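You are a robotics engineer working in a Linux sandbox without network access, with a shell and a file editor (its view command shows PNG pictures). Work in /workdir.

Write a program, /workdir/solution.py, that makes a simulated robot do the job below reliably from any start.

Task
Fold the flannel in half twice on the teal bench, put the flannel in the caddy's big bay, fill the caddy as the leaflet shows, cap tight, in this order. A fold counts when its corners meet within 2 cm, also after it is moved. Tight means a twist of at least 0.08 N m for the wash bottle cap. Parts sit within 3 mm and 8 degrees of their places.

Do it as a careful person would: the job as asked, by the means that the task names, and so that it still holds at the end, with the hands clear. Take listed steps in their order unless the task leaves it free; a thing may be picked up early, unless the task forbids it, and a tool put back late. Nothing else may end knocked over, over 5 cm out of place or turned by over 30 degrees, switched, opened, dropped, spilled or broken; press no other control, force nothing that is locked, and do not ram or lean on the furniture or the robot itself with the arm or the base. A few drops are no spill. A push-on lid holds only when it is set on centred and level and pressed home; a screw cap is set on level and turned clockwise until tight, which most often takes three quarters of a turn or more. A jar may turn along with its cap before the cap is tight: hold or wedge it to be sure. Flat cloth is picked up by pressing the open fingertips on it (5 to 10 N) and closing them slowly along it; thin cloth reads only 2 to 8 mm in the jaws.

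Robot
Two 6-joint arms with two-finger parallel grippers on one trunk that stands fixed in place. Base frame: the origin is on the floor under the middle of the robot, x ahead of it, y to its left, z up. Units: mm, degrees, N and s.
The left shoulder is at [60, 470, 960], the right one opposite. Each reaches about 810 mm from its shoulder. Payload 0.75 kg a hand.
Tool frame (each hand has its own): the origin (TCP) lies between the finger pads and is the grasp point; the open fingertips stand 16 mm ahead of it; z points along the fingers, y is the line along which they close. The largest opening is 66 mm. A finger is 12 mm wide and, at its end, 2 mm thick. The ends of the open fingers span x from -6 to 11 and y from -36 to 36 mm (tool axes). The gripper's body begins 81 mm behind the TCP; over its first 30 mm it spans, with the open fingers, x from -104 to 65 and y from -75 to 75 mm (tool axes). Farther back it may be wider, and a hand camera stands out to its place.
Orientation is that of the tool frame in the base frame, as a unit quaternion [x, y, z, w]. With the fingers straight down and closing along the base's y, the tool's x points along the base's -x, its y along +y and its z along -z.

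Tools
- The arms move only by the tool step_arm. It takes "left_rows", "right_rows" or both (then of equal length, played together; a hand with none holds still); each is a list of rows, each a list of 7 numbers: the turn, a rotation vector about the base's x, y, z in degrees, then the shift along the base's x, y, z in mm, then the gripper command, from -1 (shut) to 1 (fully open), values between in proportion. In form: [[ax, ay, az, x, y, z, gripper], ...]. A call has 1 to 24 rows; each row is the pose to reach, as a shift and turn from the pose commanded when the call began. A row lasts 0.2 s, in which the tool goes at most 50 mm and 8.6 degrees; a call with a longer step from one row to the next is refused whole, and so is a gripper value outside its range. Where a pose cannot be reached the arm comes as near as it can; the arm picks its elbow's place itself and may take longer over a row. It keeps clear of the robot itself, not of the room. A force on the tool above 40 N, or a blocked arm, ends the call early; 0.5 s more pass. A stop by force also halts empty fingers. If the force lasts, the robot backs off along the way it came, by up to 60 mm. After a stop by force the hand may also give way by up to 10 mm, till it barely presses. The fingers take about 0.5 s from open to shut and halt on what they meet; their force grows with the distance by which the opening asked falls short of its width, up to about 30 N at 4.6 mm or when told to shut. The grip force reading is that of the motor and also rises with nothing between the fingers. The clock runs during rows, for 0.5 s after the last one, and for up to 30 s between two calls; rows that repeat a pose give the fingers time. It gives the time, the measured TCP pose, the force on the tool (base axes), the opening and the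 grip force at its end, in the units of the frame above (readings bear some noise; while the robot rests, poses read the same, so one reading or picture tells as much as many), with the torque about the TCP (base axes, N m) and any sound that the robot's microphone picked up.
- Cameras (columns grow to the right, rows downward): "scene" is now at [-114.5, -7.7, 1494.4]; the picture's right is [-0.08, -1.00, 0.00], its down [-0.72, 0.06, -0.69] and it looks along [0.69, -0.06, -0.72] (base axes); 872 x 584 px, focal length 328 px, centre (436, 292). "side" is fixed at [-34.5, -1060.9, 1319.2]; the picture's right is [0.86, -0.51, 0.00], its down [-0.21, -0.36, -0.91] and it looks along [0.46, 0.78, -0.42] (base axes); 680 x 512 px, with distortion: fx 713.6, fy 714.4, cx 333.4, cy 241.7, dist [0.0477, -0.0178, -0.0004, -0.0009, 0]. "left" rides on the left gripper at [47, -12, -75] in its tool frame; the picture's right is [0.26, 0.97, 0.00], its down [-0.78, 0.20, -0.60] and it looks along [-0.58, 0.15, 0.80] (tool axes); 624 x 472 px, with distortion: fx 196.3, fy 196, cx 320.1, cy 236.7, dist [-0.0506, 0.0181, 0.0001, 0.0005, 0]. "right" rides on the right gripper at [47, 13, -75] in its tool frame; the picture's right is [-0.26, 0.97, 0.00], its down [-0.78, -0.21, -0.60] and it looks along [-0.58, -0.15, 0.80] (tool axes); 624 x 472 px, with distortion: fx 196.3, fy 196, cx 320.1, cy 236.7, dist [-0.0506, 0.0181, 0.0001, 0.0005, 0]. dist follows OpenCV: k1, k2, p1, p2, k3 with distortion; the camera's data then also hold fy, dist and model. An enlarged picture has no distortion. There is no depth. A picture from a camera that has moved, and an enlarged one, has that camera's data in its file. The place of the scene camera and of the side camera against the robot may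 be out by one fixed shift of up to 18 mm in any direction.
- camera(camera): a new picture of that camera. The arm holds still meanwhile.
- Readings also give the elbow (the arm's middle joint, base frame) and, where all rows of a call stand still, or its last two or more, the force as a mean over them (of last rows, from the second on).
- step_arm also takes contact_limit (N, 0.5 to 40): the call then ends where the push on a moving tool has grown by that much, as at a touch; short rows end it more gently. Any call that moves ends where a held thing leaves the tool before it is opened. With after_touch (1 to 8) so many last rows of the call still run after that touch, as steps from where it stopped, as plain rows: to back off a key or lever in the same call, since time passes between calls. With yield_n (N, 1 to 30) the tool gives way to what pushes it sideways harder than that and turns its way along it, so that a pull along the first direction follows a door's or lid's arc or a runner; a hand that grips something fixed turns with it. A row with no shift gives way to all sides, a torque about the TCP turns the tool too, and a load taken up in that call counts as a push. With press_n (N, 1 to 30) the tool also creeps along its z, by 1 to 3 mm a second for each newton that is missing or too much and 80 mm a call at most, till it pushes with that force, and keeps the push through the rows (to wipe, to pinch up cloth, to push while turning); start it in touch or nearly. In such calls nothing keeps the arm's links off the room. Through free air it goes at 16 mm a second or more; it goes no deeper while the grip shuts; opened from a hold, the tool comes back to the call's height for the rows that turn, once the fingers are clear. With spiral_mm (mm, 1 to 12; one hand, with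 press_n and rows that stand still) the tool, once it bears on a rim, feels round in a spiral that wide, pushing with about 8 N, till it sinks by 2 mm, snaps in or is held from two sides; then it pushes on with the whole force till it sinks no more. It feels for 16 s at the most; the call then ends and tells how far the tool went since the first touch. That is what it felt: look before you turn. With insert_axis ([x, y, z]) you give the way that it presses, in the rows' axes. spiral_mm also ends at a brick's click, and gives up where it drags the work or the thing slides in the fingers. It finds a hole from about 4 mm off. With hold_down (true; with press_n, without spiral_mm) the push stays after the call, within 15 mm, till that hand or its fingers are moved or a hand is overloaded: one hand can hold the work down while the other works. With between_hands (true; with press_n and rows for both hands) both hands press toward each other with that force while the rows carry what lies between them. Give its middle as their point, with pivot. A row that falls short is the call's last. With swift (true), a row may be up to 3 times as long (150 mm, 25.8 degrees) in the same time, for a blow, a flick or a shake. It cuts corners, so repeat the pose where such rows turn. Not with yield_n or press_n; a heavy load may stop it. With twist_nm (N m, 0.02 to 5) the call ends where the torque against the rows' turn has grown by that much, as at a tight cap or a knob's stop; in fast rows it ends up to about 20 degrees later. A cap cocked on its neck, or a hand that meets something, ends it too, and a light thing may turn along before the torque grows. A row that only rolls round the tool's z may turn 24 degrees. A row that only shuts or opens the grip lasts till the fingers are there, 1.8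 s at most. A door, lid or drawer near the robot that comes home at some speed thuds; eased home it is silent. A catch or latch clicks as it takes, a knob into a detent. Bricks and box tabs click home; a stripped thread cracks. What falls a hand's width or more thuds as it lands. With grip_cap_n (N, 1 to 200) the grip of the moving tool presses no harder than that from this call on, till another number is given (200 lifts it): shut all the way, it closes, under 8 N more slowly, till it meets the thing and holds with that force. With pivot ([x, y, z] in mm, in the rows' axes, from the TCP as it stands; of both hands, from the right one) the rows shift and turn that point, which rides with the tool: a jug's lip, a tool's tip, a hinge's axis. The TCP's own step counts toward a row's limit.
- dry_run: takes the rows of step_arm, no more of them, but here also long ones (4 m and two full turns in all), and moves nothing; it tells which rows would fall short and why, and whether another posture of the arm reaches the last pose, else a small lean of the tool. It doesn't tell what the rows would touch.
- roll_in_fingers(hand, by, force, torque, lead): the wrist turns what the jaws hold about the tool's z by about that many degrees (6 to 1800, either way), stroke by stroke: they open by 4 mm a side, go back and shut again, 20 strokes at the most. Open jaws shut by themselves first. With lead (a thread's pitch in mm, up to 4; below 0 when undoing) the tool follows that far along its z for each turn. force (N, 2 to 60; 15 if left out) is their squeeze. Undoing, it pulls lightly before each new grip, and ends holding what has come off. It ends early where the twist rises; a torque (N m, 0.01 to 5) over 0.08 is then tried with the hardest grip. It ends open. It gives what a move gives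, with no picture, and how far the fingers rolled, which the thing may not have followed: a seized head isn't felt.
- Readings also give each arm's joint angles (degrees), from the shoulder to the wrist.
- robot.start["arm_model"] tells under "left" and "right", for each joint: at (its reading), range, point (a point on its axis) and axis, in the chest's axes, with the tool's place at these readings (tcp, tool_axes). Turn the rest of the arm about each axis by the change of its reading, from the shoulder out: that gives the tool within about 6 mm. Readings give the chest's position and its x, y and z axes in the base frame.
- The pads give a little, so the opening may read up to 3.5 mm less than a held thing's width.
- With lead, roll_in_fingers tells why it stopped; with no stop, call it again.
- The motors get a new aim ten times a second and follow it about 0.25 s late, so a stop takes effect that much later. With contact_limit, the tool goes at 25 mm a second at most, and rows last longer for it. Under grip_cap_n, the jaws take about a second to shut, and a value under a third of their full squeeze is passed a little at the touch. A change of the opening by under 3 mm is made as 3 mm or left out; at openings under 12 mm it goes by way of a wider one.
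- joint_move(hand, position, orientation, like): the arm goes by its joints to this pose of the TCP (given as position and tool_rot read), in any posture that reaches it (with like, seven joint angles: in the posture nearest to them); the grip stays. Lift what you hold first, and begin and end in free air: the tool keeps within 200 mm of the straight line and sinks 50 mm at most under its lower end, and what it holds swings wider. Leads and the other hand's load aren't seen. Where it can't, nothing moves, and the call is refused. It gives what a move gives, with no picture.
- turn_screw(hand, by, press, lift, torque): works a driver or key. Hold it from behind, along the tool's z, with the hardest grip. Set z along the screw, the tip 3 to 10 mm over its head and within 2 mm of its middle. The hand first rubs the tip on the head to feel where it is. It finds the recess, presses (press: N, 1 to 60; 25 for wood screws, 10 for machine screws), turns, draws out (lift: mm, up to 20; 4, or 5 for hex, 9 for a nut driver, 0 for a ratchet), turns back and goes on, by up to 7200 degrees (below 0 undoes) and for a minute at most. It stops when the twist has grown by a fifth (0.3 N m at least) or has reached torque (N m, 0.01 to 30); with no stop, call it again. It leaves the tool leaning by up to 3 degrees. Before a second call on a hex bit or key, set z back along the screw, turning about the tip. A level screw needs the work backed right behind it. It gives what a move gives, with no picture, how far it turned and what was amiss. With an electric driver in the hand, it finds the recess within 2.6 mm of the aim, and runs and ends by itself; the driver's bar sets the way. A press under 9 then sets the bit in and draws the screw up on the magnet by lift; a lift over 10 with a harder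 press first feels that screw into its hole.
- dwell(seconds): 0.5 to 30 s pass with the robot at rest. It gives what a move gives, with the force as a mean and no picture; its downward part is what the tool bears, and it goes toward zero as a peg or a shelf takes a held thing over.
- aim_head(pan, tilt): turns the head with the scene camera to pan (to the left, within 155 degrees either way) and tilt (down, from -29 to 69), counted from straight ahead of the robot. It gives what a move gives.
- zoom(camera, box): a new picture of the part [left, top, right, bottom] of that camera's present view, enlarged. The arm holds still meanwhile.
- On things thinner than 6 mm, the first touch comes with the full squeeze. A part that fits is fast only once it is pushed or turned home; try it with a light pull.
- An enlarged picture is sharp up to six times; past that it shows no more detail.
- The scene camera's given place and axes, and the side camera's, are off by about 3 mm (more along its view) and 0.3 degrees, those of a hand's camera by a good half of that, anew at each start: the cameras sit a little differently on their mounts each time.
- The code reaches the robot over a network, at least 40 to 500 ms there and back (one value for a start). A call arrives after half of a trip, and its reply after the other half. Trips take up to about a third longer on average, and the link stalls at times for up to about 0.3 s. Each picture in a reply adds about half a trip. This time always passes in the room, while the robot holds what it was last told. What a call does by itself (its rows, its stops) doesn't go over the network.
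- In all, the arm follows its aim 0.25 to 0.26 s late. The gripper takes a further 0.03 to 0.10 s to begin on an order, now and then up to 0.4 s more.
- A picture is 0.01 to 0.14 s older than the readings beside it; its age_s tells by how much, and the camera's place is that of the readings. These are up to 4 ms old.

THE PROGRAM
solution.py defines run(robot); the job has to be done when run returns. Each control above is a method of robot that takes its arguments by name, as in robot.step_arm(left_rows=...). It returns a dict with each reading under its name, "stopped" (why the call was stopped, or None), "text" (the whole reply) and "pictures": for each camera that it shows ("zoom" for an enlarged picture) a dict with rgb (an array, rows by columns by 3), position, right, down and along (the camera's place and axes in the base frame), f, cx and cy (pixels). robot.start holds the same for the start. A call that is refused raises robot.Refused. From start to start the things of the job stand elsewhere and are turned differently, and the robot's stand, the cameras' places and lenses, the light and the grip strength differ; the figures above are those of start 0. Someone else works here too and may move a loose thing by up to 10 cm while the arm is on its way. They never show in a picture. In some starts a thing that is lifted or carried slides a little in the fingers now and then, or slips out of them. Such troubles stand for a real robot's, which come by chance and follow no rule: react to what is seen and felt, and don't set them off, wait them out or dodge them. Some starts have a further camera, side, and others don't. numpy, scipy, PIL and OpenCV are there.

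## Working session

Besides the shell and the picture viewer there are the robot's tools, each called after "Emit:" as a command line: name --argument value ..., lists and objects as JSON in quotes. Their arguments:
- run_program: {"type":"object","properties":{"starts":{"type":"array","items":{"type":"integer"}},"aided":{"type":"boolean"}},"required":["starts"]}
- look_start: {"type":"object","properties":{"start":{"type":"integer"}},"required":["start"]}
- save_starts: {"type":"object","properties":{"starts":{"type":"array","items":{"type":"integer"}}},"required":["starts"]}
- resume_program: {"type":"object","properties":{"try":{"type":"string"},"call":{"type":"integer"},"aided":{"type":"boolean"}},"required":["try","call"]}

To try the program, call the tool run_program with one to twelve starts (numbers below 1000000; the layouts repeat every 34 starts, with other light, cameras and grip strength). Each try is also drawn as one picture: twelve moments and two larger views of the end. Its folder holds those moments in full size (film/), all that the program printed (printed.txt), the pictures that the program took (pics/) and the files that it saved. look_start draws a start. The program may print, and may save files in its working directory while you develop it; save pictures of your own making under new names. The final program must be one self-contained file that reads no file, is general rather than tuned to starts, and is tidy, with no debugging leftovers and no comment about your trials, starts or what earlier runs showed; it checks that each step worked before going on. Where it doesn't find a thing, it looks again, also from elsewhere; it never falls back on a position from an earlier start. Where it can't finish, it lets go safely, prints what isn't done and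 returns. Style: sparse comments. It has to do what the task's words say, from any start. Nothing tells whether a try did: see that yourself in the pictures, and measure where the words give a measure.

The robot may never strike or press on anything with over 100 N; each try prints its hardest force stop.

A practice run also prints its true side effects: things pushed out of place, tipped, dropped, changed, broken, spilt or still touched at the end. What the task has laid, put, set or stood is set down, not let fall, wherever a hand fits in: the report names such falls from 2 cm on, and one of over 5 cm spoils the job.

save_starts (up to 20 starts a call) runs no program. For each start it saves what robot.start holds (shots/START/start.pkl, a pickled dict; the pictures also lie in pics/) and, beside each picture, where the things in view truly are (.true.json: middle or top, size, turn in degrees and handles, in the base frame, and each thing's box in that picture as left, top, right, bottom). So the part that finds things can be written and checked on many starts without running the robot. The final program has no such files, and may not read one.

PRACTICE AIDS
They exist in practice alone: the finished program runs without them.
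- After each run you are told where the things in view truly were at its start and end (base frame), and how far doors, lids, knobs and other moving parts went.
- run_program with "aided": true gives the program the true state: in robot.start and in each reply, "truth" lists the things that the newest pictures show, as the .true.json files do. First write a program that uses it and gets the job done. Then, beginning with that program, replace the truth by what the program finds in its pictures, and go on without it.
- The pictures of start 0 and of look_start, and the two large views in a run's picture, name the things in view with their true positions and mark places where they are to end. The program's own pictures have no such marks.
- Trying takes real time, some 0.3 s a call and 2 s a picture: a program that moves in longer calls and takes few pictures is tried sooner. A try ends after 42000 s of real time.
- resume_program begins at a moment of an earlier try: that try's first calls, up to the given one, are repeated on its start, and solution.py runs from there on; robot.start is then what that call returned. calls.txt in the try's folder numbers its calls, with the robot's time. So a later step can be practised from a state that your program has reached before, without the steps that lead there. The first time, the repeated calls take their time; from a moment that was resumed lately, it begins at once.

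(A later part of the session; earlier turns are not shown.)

```bash
cd /workdir && cat src/p_parts.py src/y_job.py src/m_bench.py
```

```text
# ---------------------------------------------------------------- the parts

PAD = vec(3.5, 0, 11)
# The ways to hold each kind: height of the pads, width, whether it is round there, squeeze, and a cost.
HOLDS = {
    "weight": [(29, 28, True, 30, 0)],
    "adapter": [(9.5, 38, True, 20, 0)],
    "stylus brush": [(27.5, 24.6, True, 15, 0)],
    "velvet brush": [(22, 34, False, 20, 0)],
    "bottle": [(48, 36, False, 15, 0), (72, 16, True, 20, 35)],
    "cap": [(9.5, 27, True, 12, 0)],
}
# The leaflet's steps: part, its place and turn in the caddy, and the height of what it has to pass over.
SEATS = [("weight", SHORT_PEG, 0, 30.5), ("adapter", TALL_PEG, 0, 42.5), ("adapter", TALL_PEG + 18 * UP, 0, 42.5),
         ("stylus brush", SOCKET, 0, 28), ("velvet brush", LONG_FRAME, 90, RIM), ("bottle", SQUARE_FRAME, 0, 28)]
CAP_ON, CAP_TRAVEL = 73.0, 6.0


class Part:
    def __init__(self, name):
        self.name, self.T, self.seat, self.upset = name, None, None, False

    @property
    def kind(self):
        return KINDS[self.name]


def grips(kind, T, hold):
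    """The tool poses that give this hold of a part at T, each with a cost.
    A part that has fallen over is best taken aslant, so that the hand can right it."""
    height, _, is_round = hold[:3]
    if lies(T):
        foot = heading(-T[:3, 2])
        poses = [(abs(lean - 50) / 3, side, hand_pose(apply(T, UP * (height + 1.5)) + UP * abs(side) / 8, foot + turn, lean, foot))
                 for turn in (0, 180) for lean in (50, 43, 20, 0, -20, -40) for side in (0, -12, 12, -24, 24)]
    elif not stands(T):
        poses = [(53 - lean, 0, hand_pose(apply(T, UP * (height - 2.5)), facing, lean))
                 for facing in range(0, 360, 15) for lean in (53, 45)]
    else:
        poses = [(abs(lean) / 2, side, T @ hand_pose((0, 0, height + abs(lean) / 20), facing, lean))
                 for facing in range(0, 360, 15 if is_round else kind.turn)
                 for lean in (0, 8, 16, 23, 30, 36, 42, 48, -8, -16)
                 for side in ((0,) if is_round else (0, -10, 10, -20, 20, -30, 30))]
    return [(cost + 2 * abs(side) + 40 * bool(side), P @ pose(R=rot((side * DEG, 0, 0))) @ pose(-PAD)) for cost, side, P in poses]


def crowding(free):
    return np.inf if free < 2.5 else max(0, 12 - free) ** 2 / 3


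class Parts(Bench):
    """Finds the loose parts and moves them with the right hand."""

    def __init__(self, robot):
        super().__init__(robot)
        self.parts = [Part(name) for name in KINDS for _ in range(2 if name == "adapter" else 1)]
        self.load = None

    def known(self, but=None):
        for part in self.parts:
            if part.seat is not None:
                part.T = self.caddy @ part.seat
        return [part for part in self.parts if part.T is not None and part is not but]

    @property
    def trunk(self):
        return Solid(flat_pose(self.right.error[6] - 115, 0), 300, 700, -100, 95)

    def solids(self, but=None):
        room = [self.trunk, Solid(self.leaflet @ pose((87, 0, 0)), 90, 214, 0, 310)]
        return room + caddy_solids(self.caddy) + [s for part in self.known(but) for s in part_solids(part.kind, part.T)]

    # Finding

    def take_stock(self, view, low, high):
        """Brings the places of the loose parts up to date from a view of the bench within these bounds."""
        view = copy.copy(view)
        view.hide(apply(self.caddy, box_corners((-165, -103, 0), (165, 103, RIM))), 1)
        view.hide(apply(self.leaflet, PAGE * (1, 0.98, 1)), 0)
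        for part in self.known():
            if part.seat is not None:
                view.hide(apply(part.T, part.kind.points), 2)
        for name, kind in KINDS.items():
            loose = [part for part in self.parts if part.name == name and part.seat is None]
            rests = kind.rests if any(part.upset for part in loose) else kind.rests[:len(loose) > 0]
            hits = [hit for rest in rests for hit in spot_parts(view, kind, low, high, rest)]
            for score, fit in sorted(hits, key=lambda hit: -hit[0] - 1.5 * hit[1].share):
                moves = [25 if part.T is None else norm((part.T - fit.T)[:2, 3]) for part in loose]
                if loose and min(moves) < 115 and view.sees(view.project(apply(fit.T, kind.middle)), 0):
                    note('  stock', name, score, fit.share, fit.count, fit.T[:3, 3], fit.T[:3, 2])  #dev
                    part = loose.pop(np.argmin(moves))
                    part.T = shifted(fit.T, UP * (BENCH - apply(fit.T, kind.points)[:, 2].min()))
                    view.hide(apply(fit.T, kind.points), 2)

    def outlooks(self, near=None):
        """Views of the bench, with their bounds: from the hand about a place, from the head, then from all over."""
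        arm = self.right
        low, high = self.area + vec(-220, -520, 0), self.area + vec(330, -40, 0)
        spots = [low + (high - low) * vec(a, b, 0) for a, b in ((0.6, 0.75), (0.25, 0.75), (0.25, 0.3), (0.7, 0.3))]
        for spot in ([] if near is None else [near]) + [None] + spots + [self.caddy[:3, 3]]:
            if spot is None:
                self.park(arm)
                yield self.scene(box_corners(low, high + 40 * UP)), low, high
                continue
            way, far = arm.bearing(spot), norm((spot - arm.shoulder)[:2])
            p = arm.shoulder + toward(way) * np.clip(far + 55, 260, 570)
            self.travel(hand_pose(vec(*p[:2], BENCH + 160), way, np.clip((far - 480) / 6, 0, 40)), width=OPEN)
            yield arm.look(np.r_[ring(150, 0), ring(110, 70)] + vec(*spot[:2], BENCH)), spot - 150, spot + 150

    def search(self, wanted, near=None):
        """Looks about until these parts are found. Returns whether they are."""
        for k, (view, low, high) in enumerate(self.outlooks(near)):
            keep_view(view, what='search', low=low, high=high)  #dev
            for part in wanted:
                part.upset |= part.T is None and (k > 1 or near is not None)
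            self.take_stock(view, low, high)
            if all(part.T is not None for part in wanted):
                return True
        return False

    def closely(self, part, doubt, view=None):
        """The pose of a part that is about where it is thought to be, as the hand sees it; else None."""
        view = view or self.right.look(widened(apply(part.T, part.kind.box), 18 + doubt))
        for other in self.known(part):
            if norm(apply(other.T, other.kind.middle) - view.eye) < norm(apply(part.T, part.kind.middle) - view.eye):
                view.hide(apply(other.T, other.kind.points))
        guesses = part.kind.either_way(part.T) if part.upset and doubt > 2 else [part.T]
        hits = [(*locate(view, part.kind, T, standing_doubt(part.kind, T, doubt, 2, 1.5 * doubt)), T) for T in guesses]
        evidence = [fit.count * (fit.share - 0.55) for fit, *_ in hits]
        reverse = cap_reversed(view, hits[0][0].T) if part.name == "cap" else evidence[-1] > evidence[0] + 4
        fit, score, guess = hits[-1 if reverse else 0]
        note('  closely', part.name, score, fit.share, fit.count, gap(fit.T, part.T) / vec(1, 1, 1, DEG, DEG, DEG))  #dev
        keep_view(view, what='closely', name=part.name, T=fit.T, guess=part.T)  #dev
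        enough = np.interp(score, (0.05, 0.1, 0.35, 0.4, 0.7, 0.9), (1.1, 0.8, 0.6, 0.5, 0.5, 0.38))
        return as_level_as(fit.T, guess) if fit.share > enough else None

    def in_hand(self, part, view, held):
        """The pose of the held part in the tool frame, or None if it is not seen there."""
        guess = view.tool @ held
        axes = lever(guess[:3, 3] - apply(view.tool, PAD)) @ np.kron(np.eye(2), view.tool[:3, :3])
        for doubt in ((1, 0.4, 1.5, 0.8, 1.2, 0.8), (4, 0.6, 4, 2, 8, 3)):
            fit, score = locate(view, part.kind, guess, axes @ np.diag(doubt * vec(1, 1, 1, DEG, DEG, DEG)))
            note('  in hand', part.name, score, fit.share, fit.count, gap(inv(view.tool) @ fit.T, held) / vec(1, 1, 1, DEG, DEG, DEG))  #dev
            keep_view(view, what='held', name=part.name, T=fit.T, guess=guess)  #dev
            if fit.share > 0.58 and fit.count > 30:
                return inv(view.tool) @ fit.T
        return None

    def caddy_in(self, view):
        """The caddy's pose as this view from the hand shows it."""
        for part in self.known():
            view.hide(apply(part.T, part.kind.points), 4)
        view.hide(apply(self.caddy, box_corners((-22, -93, 10), (155, 93, 24))))
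        sigma = vec(2, 2, 2, 0.3 * DEG, 0.3 * DEG, 0.5 * DEG)
        fit = fit_caddy(view, self.caddy, np.diag(sigma ** 2))
        note('  caddy', fit.share, fit.count, gap(fit.T, self.caddy) / vec(1, 1, 1, DEG, DEG, DEG))  #dev
        if fit.share < 0.55 or fit.count < 60:
            return None
        self.caddy = flat_pose(*fit.T[:2, 3], heading(fit.T[:3, 0]))
        return fit.T

    # Planning

    def awkwardness(self, T):
        """A cost of this pose for the right arm; infinite if it is out of its range."""
        arm = self.right
        roll = abs(wrap(facing_of(T) - arm.bearing(T[:3, 3])))
        stretch, (bend, down) = arm.stretch(T), arm.bend(T)
        cramped = apply(T, BODY)[:, 2].min() < BENCH + 7 or self.trunk.distance(apply(T, (0, 0, -WRIST))) < 95
        if stretch > -3 or roll > 125 or bend > 115 or down < 0 or cramped:
            return np.inf
        return roll / 15 + max(0, stretch + 25) / 4 + max(0, 22 - bend)

    def grasps(self, part):
        """Ways to take a part, cheapest first: cost, tool pose in the part's frame, hold."""
        ways = []
        for hold in HOLDS[part.name]:
            ways += [(hold[4] + cost + self.awkwardness(T), inv(part.T) @ T, hold) for cost, T in grips(part.kind, part.T, hold)]
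        ways = [way for way in ways if way[0] < np.inf]
        solids = self.solids(part)
        for hold in HOLDS[part.name]:
            chosen = [k for k, way in enumerate(ways) if way[2] is hold]
            if chosen:
                poses = [part.T @ ways[k][1] @ pose((0, 0, -back)) for k in chosen for back in (0, 25)]
                room = clearance(poses, hand_points(min(hold[1] + 18, OPEN)), solids).reshape(-1, 2).min(1)
                for k, free in zip(chosen, room):
                    ways[k] = (ways[k][0] + crowding(free), *ways[k][1:])
        return sorted((way for way in ways if way[0] < np.inf), key=lambda way: way[0])

    def placings(self, part, held, width, target):
        """The cheapest way to have the held part at this pose, or at one that looks the same: cost and pose."""
        turns = [target @ flat_pose(0, 0, yaw, 0) for yaw in range(0, 360, part.kind.turn or 15)]
        poses = [T @ inv(held) for T in turns]
        costs = [self.awkwardness(T) + self.awkwardness(shifted(T, 40 * UP)) if T[2, 2] < -0.55 else np.inf for T in poses]
        room = clearance(poses, hand_points(width + 10), self.solids(part))
        return min(((cost / 2 + crowding(free), T) for cost, free, T in zip(costs, room, turns)), key=lambda way: way[0])

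    def travel(self, T, load=None, arm=None, **options):
        """Takes a hand up, over everything and down to T. load: points of what it holds, in its frame."""
        arm = arm or self.right
        arm.sync()
        points = hand_points(arm.width) if load is None else np.r_[hand_points(arm.width), load]
        solids = self.solids() + [Solid(flat_pose(0, 0), 2000, 2000, -100, 20 if load is not None else 85)]
        for height in range(0, 260, 10):
            ends = [arm.raised(end, height) for end in (arm.aim, T)]
            way = arm.arc(*ends, 25)
            if clearance(way, points, solids).min() >= 14:
                break
        arm.go(ends[0], *arm.arc(*ends)[1:], T, **options)

    # Handling

    def still_fits(self, part, G, doubt):
        """Brings the part's pose up to date from close by. Returns whether the planned grasp of it is still good."""
        planned, part.T = part.T, self.closely(part, doubt)
        if part.T is None or norm(gap(part.T, planned) * vec(1, 1, 0, 0, 0, 40)) > 15:
            return False
        return self.right.stretch(part.T @ G) < 0

    def pick(self, part, target, near=None):
        """Takes a part so that it can be brought to the target. The load is then: part, pose in the hand, hold."""
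        arm = self.right
        for _ in range(6):
            if part.T is None and not self.search([part], near):
                raise Trouble(f"the {part.name} was not found")
            ways = self.grasps(part)
            if not ways:
                near, part.T = part.T[:3, 3], None
                continue
            cost, G, hold = min(((cost + min(self.placings(part, inv(G), hold[1], target)[0], 100), G, hold)
                                 for cost, G, hold in ways[:25]), key=lambda way: way[0])
            note('pick', part.name, cost, 'tilt', 180 - tilt_of(G), 'facing', facing_of(part.T @ G), hold)  #dev
            opening, near = min(hold[1] + 18, OPEN), apply(part.T, part.kind.middle)
            above = max(part.kind.height - hold[0], 15 * lies(part.T)) + 14
            self.travel(part.T @ G @ pose((0, 0, -above - 30)), width=opening)
            if not self.still_fits(part, G, 6):
                continue
            arm.go(part.T @ G @ pose((0, 0, -above)), speed=80, trim=True)
            if not self.still_fits(part, G, 2):
                continue
            arm.go(part.T @ G, speed=50, trim=True)
            arm.settle(part.T @ G, PAD, within=1.2, depth=1.5, turn=2.0, tries=4)
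            held = inv(arm.T) @ part.T
            arm.set_width(hold[1] + 5)
            arm.set_width(0, grip_cap_n=hold[3])
            note('  gripped', arm.width, float(arm.value('grasp_force')), gap(held, inv(G))[:3])  #dev
            if abs(arm.width - hold[1] + 1) < 4:
                self.load, part.T = (part, shifted(held, vec(0, -apply(held, UP * hold[0])[1], 0)), hold), None
                return
            self.let_go(part, hold)
        raise Trouble(f"the {part.name} could not be picked up")

    def let_go(self, part, hold):
        arm, self.load = self.right, None
        arm.set_width(min(hold[1] + 9, OPEN), 2)
        arm.go(arm.aim @ pose((0, 0, -(part.kind.height - hold[0] + 25))), speed=60)

    def held_now(self, part, held, around):
        """Looks at the held part and at these points. Returns the view, and the part's pose in the hand."""
        arm = self.right
        view = arm.look(np.r_[apply(arm.T @ held, widened(part.kind.box, 8)), around])
        seen = self.in_hand(part, view, held)
        if seen is None and arm.width < 10:
            raise Stopped("the fingers hold nothing")
        held = held if seen is None else seen
        view.hide(apply(view.tool @ held, part.kind.points), 5)
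        return view, held

    def insert(self, part, held, hold, seat, top):
        """Brings the held part over its seat, lowers it and lets go once it has gone in; else sets it down."""
        arm = self.right
        cost, target = self.placings(part, held, hold[1], self.caddy @ seat)
< truncated lines 273-280 >
...          caddy = self.caddy_in(view)
            if caddy is None:
                caddy = self.regain_caddy(part, held)
                self.travel(shifted(caddy @ seat, UP * (over + 12)) @ inv(held), apply(held, part.kind.points[::7]))
            target = caddy @ seat
            foot, ready = held[:3, 3], shifted(target, UP * (over + 3)) @ inv(held)
            arm.go(ready, speed=40, trim=True)
            arm.settle(ready, foot, within=1.0, depth=1.5, turn=1.2)
            if norm((apply(arm.T, foot) - target[:3, 3])[:2]) > 4:
                continue
            arm.go(shifted(target, UP * max(over - 8, -1)) @ inv(held), speed=25, trim=True)
            note('  entered', apply(arm.T, foot) - target[:3, 3], over, arm.value('wrist_force'))  #dev
            if apply(arm.T, foot)[2] - target[2, 3] < over - 4:
                arm.go(shifted(target, -2 * UP) @ inv(held), speed=35)
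                note('  down', apply(arm.T, foot) - target[:3, 3], arm.value('wrist_force'))  #dev
                if np.abs(apply(arm.T, foot) - target[:3, 3]).max() < 4:
                    part.seat = seat
                    return self.let_go(part, hold)
            arm.go(shifted(target, UP * (over + 7)) @ inv(held), speed=40)
        self.set_down(part, held, hold)

    def regain_caddy(self, part, held):
        """With a part in the hand: finds the caddy again in a wide view, or else with the scene camera."""
        view = self.right.look()
        view.hide(apply(view.tool @ held, part.kind.points), 5)
        caddy = self.caddy_in(view)
        if caddy is None:
            self.find_caddy()
        return self.caddy if caddy is None else caddy

    def set_down(self, part, held, hold):
        """Puts the held part on a free place of the bench where it is easy to take up again;
        on its side, unless it stood upright."""
        arm, kind, solids = self.right, part.kind, self.solids(part)
        spots = self.area + lattice((-120, -350, 0), (160, -170, 0), 20)
        room = np.min([solid.distance(spots + 10 * UP) for solid in solids], 0)
        spot = spots[np.argmax(np.minimum(room, 90) - abs(np.linalg.norm((spots - arm.shoulder)[:, :2], axis=1) - 400) / 8)]
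        rest = np.eye(4)
        if not stands(arm.T @ held):
            rest = kind.on_side @ pose(R=rot(UP * -heading(held[2, :3]) * DEG))
        turns = [flat_pose(*spot[:2], arm.bearing(spot) + yaw) @ rest for yaw in range(-180, 180, 15)]
        room = clearance([T @ inv(held) for T in turns], hand_points(hold[1] + 10), solids)
        again = [grips(kind, T, hold)[0][1] if lies(T) else T @ inv(held) for T in turns]
        more = clearance(again, hand_points(hold[1] + 18), solids)
        target = turns[np.argmin([self.awkwardness(T @ inv(held)) + min(crowding(free), 500) + min(self.awkwardness(P) + crowding(then), 100)
                                  for T, free, P, then in zip(turns, room, again, more)])]
        note('set down', part.name, spot)  #dev
        self.travel(shifted(target, 20 * UP) @ inv(held), apply(held, kind.points[::7]), speed=130)
        held = self.held_now(part, held, ring(50, 0) + spot)[1]
        arm.go(shifted(target, 6 * UP) @ inv(held), speed=40, trim=True)
        arm.go(shifted(target, -2 * UP) @ inv(held), speed=25, trim=True)
        part.T = target
        self.let_go(part, hold)

    def unload(self):
        if self.load:
            self.rise(self.right, self.right.aim[2, 3] - BENCH + 35)
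            self.set_down(*self.load)

    def seated(self, part):
        """How far over its seat the part is seen to stand; None if it is not seen there."""
        self.known()
        view = self.right.look(np.r_[apply(part.T, part.kind.box), apply(self.caddy @ part.seat, ring(80, 0))])
        caddy = self.caddy_in(copy.copy(view))
        part.T = (self.caddy if caddy is None else caddy) @ part.seat
        planned, seen = part.T, self.closely(part, 2, view)
        if seen is None or norm((seen - planned)[:2, 3]) > 3 or part.name == "velvet brush" and aslant(view, part.kind, planned):
            return None
        return seen[2, 3] - planned[2, 3]

    def put(self, name, seat, top):
        """Puts a part of this kind in a seat of the caddy, and sees that it is there."""
        arm, near = self.right, None
        part = min((part for part in self.parts if part.name == name and part.seat is None), key=lambda part: part.T is None)
        for _ in range(8):
            try:
                self.unload()
                self.pick(part, self.caddy @ seat, near)
                arm.go(arm.raised(arm.aim, arm.aim[2, 3] - BENCH + 15), speed=50)
                self.insert(*self.load, seat, top)
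            except Stopped:
                if not self.load or arm.width < 10:
                    near, part.T = apply(arm.T, PAD), None
                    part.seat = seat if norm((near - apply(self.caddy, seat[:3, 3]))[:2]) < 30 else None
                    self.let_go(part, HOLDS[name][0])
            if part.seat is not None:
                rise = self.seated(part)
                note('SEATED', name, rise)  #dev
                if rise is not None and -6 < rise < 3.5:
                    return
                part.seat = None
        raise Trouble(f"the {name} could not be put in its place")

    # The cap

    def about(self, cap, roll):
        middle = apply(cap.T, 8 * UP)
        return hand_pose(middle, self.right.bearing(middle) + roll) @ pose((-1.5, 0, -PAD[2]))

    def twist(self, cap, by, step):
        """Grips the cap from above and turns it clockwise. Returns whether it resisted."""
        arm, resisted = self.right, False
        turns = np.arange(by / 2, -by / 2 - 0.1, -step)
        arm.go(*(self.about(cap, turn) for turn in np.linspace(arm.roll, turns[0], 4)[1:]), width=42, speed=120)
        arm.settle(self.about(cap, turns[0]), PAD, within=1.0, depth=1.5, turn=1.2)
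        arm.set_width(32)
        arm.set_width(0, grip_cap_n=17)
        try:
            if abs(arm.width - 25.5) < 3:
                arm.follow([self.about(cap, turn) for turn in turns[1:]], twist_nm=0.12)
        except Stopped as stop:
            resisted = "torque" in str(stop)
        note('  twist', by, resisted, turns[0] - arm.roll, arm.width, arm.value('wrist_torque'), arm.value('wrist_force'))  #dev
        arm.set_width(42)
        arm.sync()
        return resisted

    def unhooked(self, cap):
        """How high the cap stands. One that is caught on a fingertip comes free as the loose jaws roll round it."""
        arm, low = self.right, cap.T
        for roll in (40, 60, 80, None):
            rise = self.seated(cap)
            if rise is not None or roll is None:
                return rise
            cap.T = low
            arm.set_width(31)
            arm.go(self.about(cap, arm.roll + roll * np.sign(0.5 - arm.roll)), speed=60)
            arm.set_width(42, 2)

    def screw_down(self, cap):
        """Turns the cap until it is down on the bottle and twice in a row resists the twist."""
        arm = self.right
        self.known()
        above = apply(cap.T, 45 * UP)
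        if norm(above - arm.aim[:3, 3]) > 60:
            self.travel(hand_pose(above, arm.bearing(above)), width=42)
        arm.go(hand_pose(above, arm.facing), width=42, speed=80)
        rise, stops = self.seated(cap), 0
        for _ in range(14):
            if rise is None or stops == 2:
                break
            cap.T = shifted(cap.T, rise * UP)
            stops = stops + 1 if self.twist(cap, *((45, 2.5) if stops else (230, 4.8))) else 0
            rise = self.unhooked(cap)
            note('CAP', rise, stops, [(t['yaw'], t['foot_top_z'][0], t['centre']) for n in ('wash bottle cap', 'record wash bottle') for t in true_thing(self.robot, n)])  #dev
        arm.go(shifted(arm.aim, 40 * UP), speed=60)
        return stops == 2 and rise is not None and rise < -CAP_TRAVEL / 2

    def fill(self):
        self.search(self.parts)
        for name, at, yaw, top in SEATS[sum(part.seat is not None for part in self.parts):]:
            self.put(name, pose(at) @ flat_pose(0, 0, yaw, 0), top)
            checkpoint(self, 'part%d' % sum(p.seat is not None for p in self.parts))  #dev

    def cap_bottle(self):
        bottle, cap = (next(part for part in self.parts if part.name == name) for name in ("bottle", "cap"))
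        if cap.seat is None:
            self.put("cap", bottle.seat @ pose((0, 0, CAP_ON)), FLOOR + bottle.kind.height)
        checkpoint(self, 'capon')  #dev
        if not self.screw_down(cap):
            raise Trouble("the cap is not screwed tight")
# ---------------------------------------------------------------- the job

class Job(Folding):
    def steps(self):
        return [("make out the bench", self.get_ready), ("fold the flannel twice", self.fold_twice),
                ("put it in the big bay", self.stow), ("fill the caddy", self.fill), ("screw the cap on tight", self.cap_bottle)]

    def attempt(self, step):
        """Runs a step. Returns what kept it from working, if anything did."""
        try:
            step()
        except (Trouble, self.robot.Refused, ValueError, np.linalg.LinAlgError) as trouble:
            note('TROUBLE', traceback.format_exc())  #dev
            return trouble
        return None

    def do(self, steps):
        for k, (_, step) in enumerate(steps):
            for _ in range(3):
                trouble = self.attempt(step)
                if not trouble:
                    break
                self.stand_back()
            else:
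                print(f"Not done: {'; '.join(name for name, _ in steps[k:])} ({trouble})")
                return
        self.stand_back()

    def stand_back(self):
        for step in (self.unload, self.let_be, self.park_both):
            self.attempt(step)
# ---------------------------------------------------------------- getting to know the bench

class Bench:
    """The two arms and the scene camera, brought into one frame by way of the caddy."""

    def __init__(self, robot):
        self.robot = robot
        self.hands = self.left, self.right = Arm(robot, "left"), Arm(robot, "right")
        self.scene_fix = np.eye(4)
        self.caddy = self.area = self.leaflet = None

    def scene(self, around=None):
        """A scene picture, enlarged about these points if any are given."""
        if around is None:
            view = self.wide = View(self.robot.camera(camera="scene")["pictures"]["scene"])
        else:
            self.wide.T = self.scene_fix @ self.wide.told
            view = View(self.robot.zoom(camera="scene", box=self.wide.box_about(around))["pictures"]["zoom"])
        view.T = self.scene_fix @ view.told
        return view

    def rise(self, arm, height):
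        for _ in range(3):
            with suppress(Stopped):
                if arm.aim[2, 3] < BENCH + height - 10:
                    arm.go(arm.raised(arm.aim, height))
            arm.sync()

    def park(self, arm):
        side = np.sign(arm.shoulder[1])
        target = hand_pose(arm.shoulder + vec(270, -20 * side, 80), 0)
        self.rise(arm, 170)
        if norm(gap(target, arm.T)[:3]) > 40:
            arm.swing(target)

    def park_both(self):
        for arm in self.hands:
            self.park(arm)

    def find_caddy(self):
        """Finds the caddy with the scene camera; the first sight of it fixes that camera's place."""
        self.park_both()
        for pan, tilt in ((-4, 49), (-4, 58), (-25, 49), (20, 49), (-4, 40)):
            first = self.caddy is None
            doubt = vec(12, 12, 11, 0.35 * DEG, 0.35 * DEG, 2 * DEG) if first else vec(8, 8, 1, 0.2 * DEG, 0.2 * DEG, 2 * DEG)
            self.robot.aim_head(pan=pan, tilt=tilt)
            score, rough = spot_caddy(self.scene())
            if score < 0.25:
                continue
            fit = fit_caddy(self.scene(apply(rough, OUTLINE * 1.12)), rough, np.diag(doubt ** 2))
            note('survey', score, fit.share, fit.count, fit.T[:3, 3], rotvec_of(fit.T[:3, :3]) / DEG)  #dev
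            if fit.share > (0.55 if first else 0.4):
                self.caddy = flat_pose(*fit.T[:2, 3], heading(fit.T[:3, 0]))
                if first:
                    self.scene_fix, self.area = self.caddy @ inv(fit.T), self.caddy[:3, 3].copy()
                    self.wide.T = self.scene_fix @ self.wide.told
                if self.leaflet is None:
                    self.leaflet = spot_leaflet(self.wide, self.caddy)
                if self.leaflet is not None:
                    return
        raise Trouble("the caddy and its leaflet were not found")

    def follow_caddy(self, view):
        """Brings the caddy's place up to date from a scene view, or else looks for it anew."""
        fit = fit_caddy(view, self.caddy, np.diag(vec(4, 4, 1, 0.2 * DEG, 0.2 * DEG, 1.5 * DEG) ** 2))
        note('follow', fit.share, fit.count, gap(fit.T, self.caddy) / vec(1, 1, 1, DEG, DEG, DEG))  #dev
        if fit.share < 0.55:
            return self.find_caddy()
        self.caddy = flat_pose(*fit.T[:2, 3], heading(fit.T[:3, 0]))

    def sight(self, arm, view):
        """Corrects an arm's model, and the view, by the caddy in its picture."""
        M = lever(self.caddy[:3, 3] - view.eye)
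        fit = fit_caddy(view, self.caddy, M @ arm.camera_cov() @ M.T)
        camera = self.caddy @ inv(fit.T) @ view.T
        note('sight', arm.side, fit.share, fit.count, gap(camera, view.T) / vec(1, 1, 1, DEG, DEG, DEG))  #dev
        if fit.share < 0.55 or fit.count < 120:
            return False
        M = lever(view.eye - self.caddy[:3, 3])
        arm.learn(camera, M @ np.linalg.inv(fit.info + 1e-6 * np.eye(6)) @ M.T)
        view.T = camera
        return True

    def calibrate(self, arm):
        middle = apply(self.caddy, (-30, 0, 0))
        way, far = arm.bearing(middle), norm((middle - arm.shoulder)[:2])
        good = 0
        for swing, back, height, turn, lean in ((0, 140, 190, 0, 0), (16, 170, 140, 25, 0), (-16, 60, 140, -25, 20),
                                                (0, 230, 130, 0, 25), (8, 40, 150, 45, -8), (-8, 120, 220, -10, 0)):
            p = arm.shoulder + toward(way + swing) * min(far - back, 540 + 2 * lean)
            p[2] = BENCH + height
            facing = heading(middle - p)
            arm.swing(hand_pose(p, way + np.clip(wrap(facing - way) + turn, -70, 70), lean, way + swing))
            view = arm.look()
            arm.find_fingers(view)
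            good += self.sight(arm, view)
            if good == 5:
                break
        return good >= 3

    def get_ready(self):
        self.find_caddy()
        for arm in self.hands:
            for _ in range(3):
                if self.calibrate(arm):
                    break
                self.find_caddy()
            else:
                raise Trouble(f"the {arm.side} hand could not make out the caddy")
            self.park(arm)
        checkpoint(self, 'cal')  #dev
```

```bash
cd /workdir && cat src/f_flannel.py exp/z_base.py exp/cal.py dev/vy.sh dev/vo.sh; ls runs | tail -30
```

```text
# ---------------------------------------------------------------- seeing the flannel

HALF = 151.5
SQUARE = np.array([[-1, 1, 0], [-1, -1, 0], [1, -1, 0], [1, 1, 0]], float)


def redness(view):
    way, strength, _ = tones(view)
    return strength * np.cos(way * DEG)


def flannel_points(view, low, high, height, least=0.45, step=1.0):
    """The points of the bench's plan that the flannel covers within these bounds."""
    plan = Plan(low, high, step)
    red, valid = plan.warp(view, BENCH + height, redness(view))
    labels, count = ndimage.label(closed(ndimage.binary_opening((red > least) & valid), 7 / step))
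    sizes = np.bincount(labels.ravel())[1:]
    points = plan.xy[labels == sizes.argmax() + 1] if count else np.zeros((0, 2))
    return np.c_[points, np.full(len(points), BENCH)]


class Outline:
    """The flannel's outline: its pose, half sizes, and corners from near left round by near right."""

    def __init__(self, points):
        middle, size, turn = cv2.minAreaRect(points[:, :2].astype(np.float32))
        local = apply(inv(flat_pose(*middle, wrap(turn, 90))), points)
        self.points, self.half = points, np.ptp(local, axis=0) / 2
        self.corners, self.steady = points[(local @ SQUARE.T).argmax(0)], False

    @property
    def yaw(self):
        near_left, near_right, far_right, far_left = self.corners
        return heading(far_left + far_right - near_left - near_right + np.cross(near_left + far_left - near_right - far_right, UP))

    @property
    def T(self):
        return flat_pose(*self.corners.mean(0)[:2], self.yaw)

    def measures(self, short, long, within):
        return np.abs(2 * np.sort(self.half[:2]) - (short, long)).max() < within

    def folded_corner(self, out=45):
        """For the packet: a frame where its creases meet, with x toward the open side and y toward the loose ends.
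        The second crease is taken so far out from its middle."""
        x, y, _ = apply(inv(self.T), self.points).T
        return self.T @ pose((x[np.abs(y - 38) < 6].min(), y[np.abs(x - out) < 10].min(), 0))

    def creases_from(self, corner):
        """For the packet with its loose corners at this frame: how far back along its x and y the creases lie."""
        x, y, _ = -apply(inv(corner), self.points).T
        return vec(x[np.abs(y - y.min() - 35) < 8].max(), y[np.abs(x - x.min() - 42) < 8].max())

    def turn_to_hems(self, red):
        """For the packet: renumbers the corners so that the loose ones, where the points' redness shows the hems, come last."""
        def hem(out, along):
            return np.median([red[(np.abs(along - at) < 3) & (out > 40)].max(initial=0) for at in range(-45, 46, 9)])

        x, y, _ = apply(inv(self.T), self.points).T
        quarters = round((45 - heading(np.sign([hem(x, y) - hem(-x, y), hem(y, x) - hem(-y, x)]))) / 90)
        self.corners, self.half[:2] = np.roll(self.corners, quarters, 0), np.roll(self.half[:2], quarters)

    def complete(self):
        """Makes up, from the other three, a corner of the open flannel whose tip is hidden."""
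        excess = self.corners.T @ (1, -1, 1, -1)
        for k in (0, 2):
            if excess @ unit(self.corners[k - 2] - self.corners[k]) > 3:
                self.corners[k] -= excess


def line_near(view, guess, ahead, within):
    """Where a cream line that runs square to ahead passes near guess; None if none shows."""
    steps = np.arange(-within - 8, within + 8.1, 0.5)
    pixels = view.project(guess + steps[:, None, None] * ahead + np.arange(-12, 13)[:, None] * np.cross(UP, ahead))
    red = np.ma.masked_array(view.pick(redness(view), pixels), ~view.sees(pixels, 1))
    profile = np.ma.median(np.ma.masked_less(red, 0.1), 1)
    dips = ndimage.gaussian_filter1d((np.ma.median(profile) - profile).filled(0), 4) * (np.abs(steps) <= within)
    near = (dips > dips.max() / 2) & (np.abs(steps - steps[dips.argmax()]) < 8)
    return guess + ahead * steps[near].mean() if dips.max() > 0.12 else None
def revive(job):
    for arm in job.hands:
        arm.take(job.robot.start); arm.grip = arm.grip_for(arm.width if arm.width > 12 else 0); arm.rest(); arm.sync()
def peek(job, what):
    c = apply(job.bay, (92, 97, 0))
    v = job.scene(widened(c[None] + vec(-60, -50, 0), 100))
    keep_view(v, what=what)
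    f = true_thing(job.robot, 'flannel'); b = true_thing(job.robot, "caddy's big bay")
    if b: job.tb = np.array(b[0]['top']) + (92, 97, 0)
    if f:
        P = np.array(f[0]['own_corners']) - job.tb
        note('PEEK', what, np.round(P[[0, 3, 2, 1]]).astype(int).tolist(), 'top', f[0]['top_z'] - 748, 'max %.0f' % np.linalg.norm(P[:, None] - P[None], axis=2).max())
def logged_drag(job):
    def drag(poses, spot, width):
        arm = job.right
        first, *way = (level_pose(arm, above(apply(T, spot), BAY[2] + 3), heading(T[:3, 1]) - 12) for T in poses)
        job.set_on(arm, first, width); peek(job, 'on')
        for k, T in enumerate(way):
            arm.go(T, speed=40); peek(job, 's%d' % k)
        arm.go(shifted(arm.aim, 50 * UP), speed=60)
    Folding.drag = lambda self, *a: drag(*a)
def corners(job, what, view=None):
    f = true_thing(job.robot, 'flannel')
    if f:
        P = np.array(f[0]['own_corners'])
        note('CORN', what, np.round(P[[0, 3, 2, 1]] - (0, 0, BENCH)).astype(int).tolist(), 'top', f[0]['top_z'] - BENCH, 'max %.0f' % np.linalg.norm(P[:, None] - P[None], axis=2).max())

def snap(job, what, hands=True):
    c = np.mean([apply(a.T, (4, 0, TIP)) for a in job.hands], 0); c[2] = (c[2] + BENCH) / 2
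    keep_view(job.scene(widened(c[None], 125)), what=what); corners(job, what)
    note('   w', [a.width for a in job.hands], [(apply(a.T, (4, 0, TIP)) - BENCH * UP).round().tolist() for a in job.hands])
    if hands:
        for a in job.hands: keep_view(a.look(), what=what + a.side)
def fold_from_pinch(job, layers=2):
    self = job
    points = {a: apply(a.T, (4, 0, TIP)) for a in job.hands}
    yaw = np.mean([wrap(facing_of(a.T) + 90 * np.sign(a.shoulder[1])) for a in job.hands]); note('yaw', yaw)
    snap(job, 'pinched')
    apart = norm((points[self.left] - points[self.right])[:2])
    x, y = self.place[0], self.place[1] + 32
    x = min(x + 80, self.right.shoulder[0] + np.sqrt(700 ** 2 - (y - self.right.shoulder[1]) ** 2))
    def at(back, height):
        return {self.left: vec(x - back, y + apart, height), self.right: vec(x - back, y, height)}
    self.move([{arm: above(p, height) for arm, p in points.items()} for height in (60,)], 80, yaw); snap(job, 'h60')
    self.move([{arm: above(p, height) for arm, p in points.items()} for height in (160,)], 80, yaw); snap(job, 'h160')
    self.move([at(168, 155)], 80); snap(job, 'back')
    self.move([at(153, 138), at(103, 108)], 80); snap(job, 'half')
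    self.move([at(55, 64), at(14, 18), at(0, 3 + 3 * layers)], 80)
    set_widths(self.hands, 28, 2)
    self.move([at(-6, 35), at(0, 70)], 60, width=28); snap(job, 'laid')
def wake(job):
    for arm in job.hands:
        arm.take(job.robot.start); arm.grip = arm.grip_for(arm.width if arm.width > 12 else 0); arm.rest(); arm.adrift = False
def state(job, what):
    f = true_thing(job.robot, 'flannel')
    P = np.array(f[0]['own_corners'])[[0, 3, 2, 1]]
    note('ST', what, 'w', [a.width for a in job.hands], 'h', [round(float(tip_height(a)), 1) for a in job.hands], 'out %d in %d' % (303 - norm(P[0] - P[3]), 303 - norm(P[1] - P[2])),
         'AD', (P[0] - P[1]).round().astype(int), 'BC', (P[3] - P[2]).round().astype(int), 'AB', (P[0] - P[3]).round().astype(int), 'max %.0f' % np.linalg.norm(P[:, None] - P[None], axis=2).max())
def widths(job, *ws, arms=None, **opt):
    arms = arms or job.hands
    ws = list(ws)
    for _ in range(3):
        with suppress(Stopped):
            play({a: ([a.command] * len(ws), a.grip_for(np.array(ws, float))) for a in arms}, **opt); break
        ws = [w for w in ws if w < max(a.width for a in arms) - 1] or ws[-1:]
    state(job, 'to%g' % ws[-1])
def lay(job, layers=2, pics=False, pull=0):
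    self = job
    points = {a: apply(a.T, (4, 0, TIP)) for a in job.hands}
    yaw = np.mean([wrap(facing_of(a.T) + 90 * np.sign(a.shoulder[1])) for a in job.hands])
    apart = norm((points[self.left] - points[self.right])[:2]) + pull
    x, y = self.place[0], self.place[1] + 32
    x = min(x + 80, self.right.shoulder[0] + np.sqrt(700 ** 2 - (y - self.right.shoulder[1]) ** 2))
    def at(back, height):
        return {self.left: vec(x - back, y + apart, height), self.right: vec(x - back, y, height)}
    if pics: snap(job, 'pinched')
    self.move([{arm: above(p, height) for arm, p in points.items()} for height in (60, 160)], 80, yaw)
    self.move([at(168, 155)], 80); state(job, 'hung')
    if pics: snap(job, 'hung')
    self.move([at(153, 138), at(103, 108), at(55, 64), at(14, 18), at(0, 3 + 3 * layers)], 80)
    set_widths(self.hands, 28, 2)
    self.move([at(-6, 35), at(0, 70)], 60, width=28); snap(job, 'laid', False); state(job, 'laid')
def close_up(job, what):
    a = job.left; c = apply(a.T, (4, 0, TIP))
    keep_view(a.look(widened(c[None] + vec(0, 10, 5), 32)), what=what + ' L')
    keep_view(job.right.look(widened(c[None] + vec(0, 0, 5), 32)), what=what + ' R>L')
    c = apply(job.right.T, (4, 0, TIP))
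    keep_view(job.right.look(widened(c[None] + vec(0, -10, 5), 32)), what=what + ' R')
def tips_to(job, h, arms=None, tries=3):
    arms = arms or job.hands
    for k in range(tries):
        todo = [a for a in arms if abs(tip_height(a) - h) > 1.0]
        if not todo: break
        for a in todo: a.push = 0.0
        with suppress(Stopped):
            go({a: [shifted(a.T, UP * (h - tip_height(a)))] for a in todo}, speed=30, trim=k > 0)
    state(job, 'up')
def repinch(job, W=30, to=21, force=18, both=False, pics=True):
    arms = list(job.hands) if both else [job.left]
    if pics: close_up(job, 'first')
    state(job, 'first')
    widths(job, W / 2, W, W, arms=arms)
    if pics: close_up(job, 'open')
    job.press(arms, 0, force); state(job, 'pressed')
    job.gather(arms, force, to); state(job, 'second')
    if pics: close_up(job, 'second')
def spread_out(job, W=26, force=8, times=1, up=8):
    arms = list(job.hands)
    state(job, 'first')
    for k in range(times):
        widths(job, (W + job.left.width) / 2, W, W)
        job.press(arms, up * k, force); state(job, 'pressed')
        widths(job, *np.linspace(W, 66, 7)[1:])
        go({a: [shifted(a.T, UP * (12 if k < times - 1 else 35))] for a in arms}, speed=50); state(job, 'up')
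    snap(job, 'spread')
def again(job):
    job.let_be(); outline = job.flannel(); job.fold(outline, 2); snap(job, 'laid', False); state(job, 'laid')
def peeking(job):
    packet = Folding.packet
    def look(self):
        o = packet(self); peek(job, 'look')
        corner = job.bay @ pose((92, 97, 0))
        with suppress(ValueError): note('creases', o.creases_from(corner))
        return o
    Folding.packet = look
def stroke(job, aside, way=((3, 45), (3, 34), (4, 16), (13, 11), (22, 7)), press=True):
    self = job; corner = job.bay @ pose((92, 97, 0))
    arm = self.left if corner[1, 3] > -10 else self.right
    points = [above(apply(corner, (-aside, -y, 0)), BAY[2] + z) for y, z in way]
    first, second, *way = (level_pose(arm, p, arm.bearing(p), 10) for p in points)
    self.travel(first, arm=arm, width=0)
    arm.go(second, speed=40, trim=True); peek(job, 'over')
    for T in way:
        arm.go(T, speed=40, trim=True); note('tip', apply(inv(corner) @ arm.T, (4, 0, TIP)) - (0, 0, BAY[2])); peek(job, 'way')
    if press: self.press([arm], 5, 2, 1); peek(job, 'pressed')
    arm.go(shifted(arm.aim, 50 * UP), speed=60); peek(job, 'up')
    keep_view(arm.look(widened(corner[None, :3, 3] + vec(-10, -10, 20), 35)), what='hand')
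def experiment(job):
    job.get_ready()
#!/bin/bash
cd /workdir
cat > /tmp/x.py <<G
def experiment(job):
    $2
G
cat exp/z_base.py /tmp/x.py > exp/z1.py; ./build.py exp/z1.py runs/$1
#!/bin/bash
cd /workdir
cat > /tmp/x.py <<G
def experiment(job):
    revive(job); peek(job, 'start')
    $2
    job.do(job.steps()[2:3]); peek(job, 'end')
G
cat exp/z_base.py /tmp/x.py > exp/z1.py; ./build.py exp/z1.py runs/$1
258_start1084
259_start1084
260_start1084
261_start1083
262_start1083
263_start1083
264_start1083
265_start1083
266_start1083
267_start1084
268_start1087
269_start1087
270_start1071
271_start1042
272_start1042
273_start1087
274_start1042
275_start1083
276_start1090
276_start1091
276_start1092
276_start1093
276_start1094
276_start1095
276_start1096
276_start1097
276_start1098
276_start1099
276_start1100
276_start1101
```

```bash
cd /workdir/dev && cat zc.py cn.py | head -80; sed -n 60,175p ../runs/276_start1090/calls.txt | cut -c1-150; cat ../runs/276_start1090/printed.txt | head
```

```text
# zc.py cols w RUN_start:lo-hi ... : scene zooms cropped to the flannel
from lib import *
cols,w=map(int,sys.argv[1:3]); ims=[];names=[]
for a in sys.argv[3:]:
    rs,rg=a.split(':'); r,s=map(int,rs.split('_')); lo,hi=map(int,rg.split('-')); d=run_dir(r,s); last=-9
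    for f in sorted(glob.glob(d+'/pics/???_zoom.png')):
        n=int(os.path.basename(f)[:3]); j=json.load(open(f[:-4]+'.json'))
        if lo<=n<=hi and j['position'][2]>1400 and n>last+1:
            last=n; v=View(load_pic(f)); m=ndimage.binary_opening(redness(v)>.65,iterations=3); L,c=ndimage.label(closed(m,15))
            if not c: continue
            yy,xx=np.nonzero(L==np.bincount(L.ravel())[1:].argmax()+1); u=vec((xx.min()+xx.max())/2,(yy.min()+yy.max())/2); K=w/(1.25*max(np.ptp(xx),np.ptp(yy)))
            ims.append(cv2.warpAffine(bgr(v.rgb),np.array([[K,0,w/2-u[0]*K],[0,K,w/2-u[1]*K]]),(w,w),flags=cv2.INTER_CUBIC)); names.append('%d/%d'%(s,n))
save(montage(ims,cols,names,1.0))
# cn.py RUN_start : call numbers of the scene zooms
import sys,glob,json
d=glob.glob('/workdir/runs/'+sys.argv[1].replace('_','_start'))[0]
z=[l.split()[0] for l in open(d+'/calls.txt') if 'zoom' in l]
print(*['%s=%s'%(f[-13:-10],c) for f,c in zip(sorted(glob.glob(d+'/pics/*_zoom.json')),z) if json.load(open(f))['position'][2]>1400])
60 114.3 s step_arm
61 116.1 s step_arm
62 120.1 s step_arm
63 121.9 s step_arm
64 126.3 s step_arm
65 126.4 s zoom
66 131.1 s step_arm
67 136.7 s step_arm
68 138.2 s step_arm
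69 139.2 s step_arm
70 144.6 s step_arm
71 146.0 s step_arm
72 148.0 s step_arm
73 149.7 s step_arm
74 154.1 s step_arm
75 155.9 s step_arm
76 160.3 s step_arm
77 160.3 s zoom
78 164.7 s step_arm
79 169.9 s step_arm
80 170.8 s step_arm
81 170.9 s zoom
82 171.0 s zoom
83 172.1 s step_arm
84 173.1 s step_arm
85 173.9 s step_arm
86 174.7 s step_arm
87 177.4 s step_arm
88 178.7 s step_arm
89 180.7 s step_arm
90 182.9 s step_arm
91 183.6 s step_arm
92 184.4 s step_arm
93 185.2 s step_arm
94 185.9 s step_arm
95 186.7 s step_arm
96 188.7 s step_arm
97 190.0 s step_arm
98 191.8 s step_arm
99 192.5 s joint_move
100 196.1 s step_arm
101 197.9 s step_arm
102 198.7 s joint_move
103 203.1 s step_arm
104 203.1 s zoom
105 207.5 s step_arm
106 212.6 s step_arm
107 213.6 s step_arm
108 213.6 s zoom
109 213.7 s zoom
110 214.7 s step_arm
111 215.7 s step_arm
112 216.6 s step_arm
113 217.3 s step_arm
114 219.9 s step_arm
115 220.7 s step_arm
116 227.3 s step_arm
117 229.1 s step_arm
118 229.8 s step_arm
119 230.7 s step_arm
120 231.4 s step_arm
121 232.2 s step_arm
122 234.4 s step_arm
123 235.8 s step_arm
124 237.7 s step_arm
125 241.2 s step_arm
126 243.0 s step_arm
127 247.4 s step_arm
128 247.4 s zoom
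129 252.4 s step_arm
130 257.6 s step_arm
131 258.5 s step_arm
132 258.6 s zoom
133 258.7 s zoom
134 259.7 s step_arm
135 260.6 s step_arm
136 261.4 s step_arm
137 262.2 s step_arm
138 264.0 s step_arm
139 265.3 s step_arm
140 266.1 s step_arm
141 266.8 s step_arm
142 267.6 s step_arm
143 269.2 s step_arm
144 270.1 s step_arm
145 272.1 s step_arm
146 275.5 s step_arm
147 277.9 s step_arm
148 281.9 s step_arm
149 283.4 s step_arm
150 285.8 s step_arm
151 287.6 s step_arm
152 288.4 s joint_move
153 292.5 s step_arm
154 294.3 s step_arm
155 295.1 s joint_move
156 299.4 s step_arm
157 299.5 s zoom
158 299.7 s zoom
159 305.1 s step_arm
160 310.4 s step_arm
161 312.0 s step_arm
162 313.0 s step_arm
163 313.8 s step_arm
164 314.6 s step_arm
165 315.3 s step_arm
166 319.3 s step_arm
167 321.3 s step_arm
168 322.5 s step_arm
169 324.3 s step_arm
170 325.6 s step_arm
171 326.8 s step_arm
172 328.1 s step_arm
173 329.5 s step_arm
174 331.3 s step_arm
175 335.4 s step_arm
```

```bash
cd /workdir/dev && python3 cn.py 276_1090; python3 zc.py 5 380 276_1090:0-45
```

```text
008=7 040=32 057=45 082=65 098=77 129=104 157=128 189=157 190=158 212=178 230=194 249=211 268=229 287=246 307=265 308=266 329=285 347=302 362=316 372=325 373=326
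```

View /workdir/tmp/a.png

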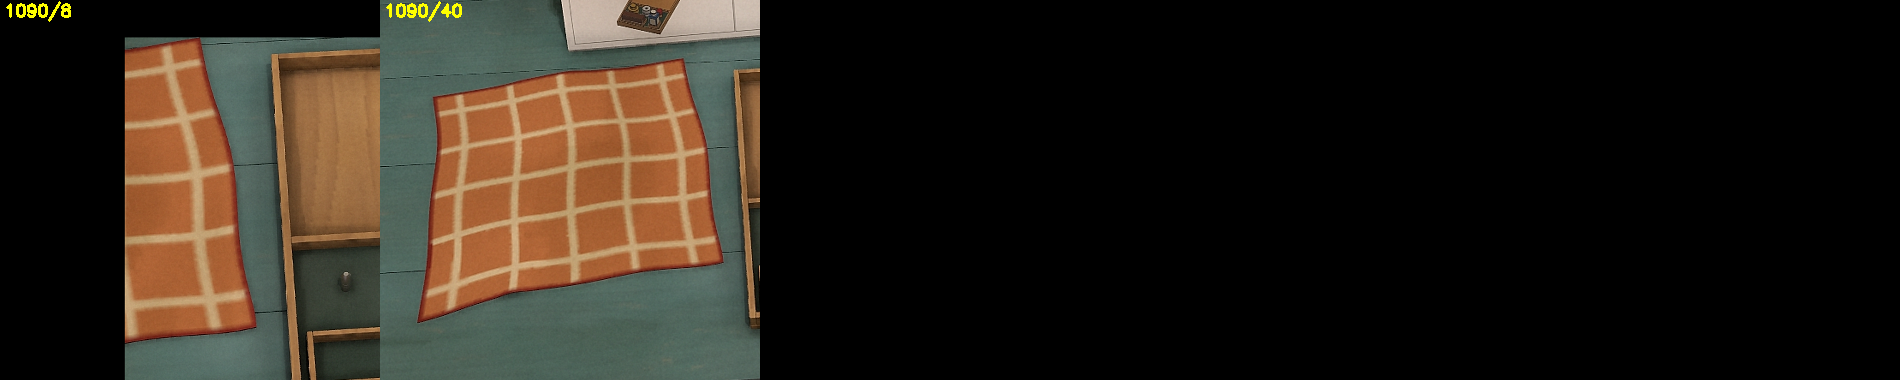

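```bash
cd /workdir/dev && python3 zc.py 5 380 276_1090:90-375
```

```text
(no output)
```

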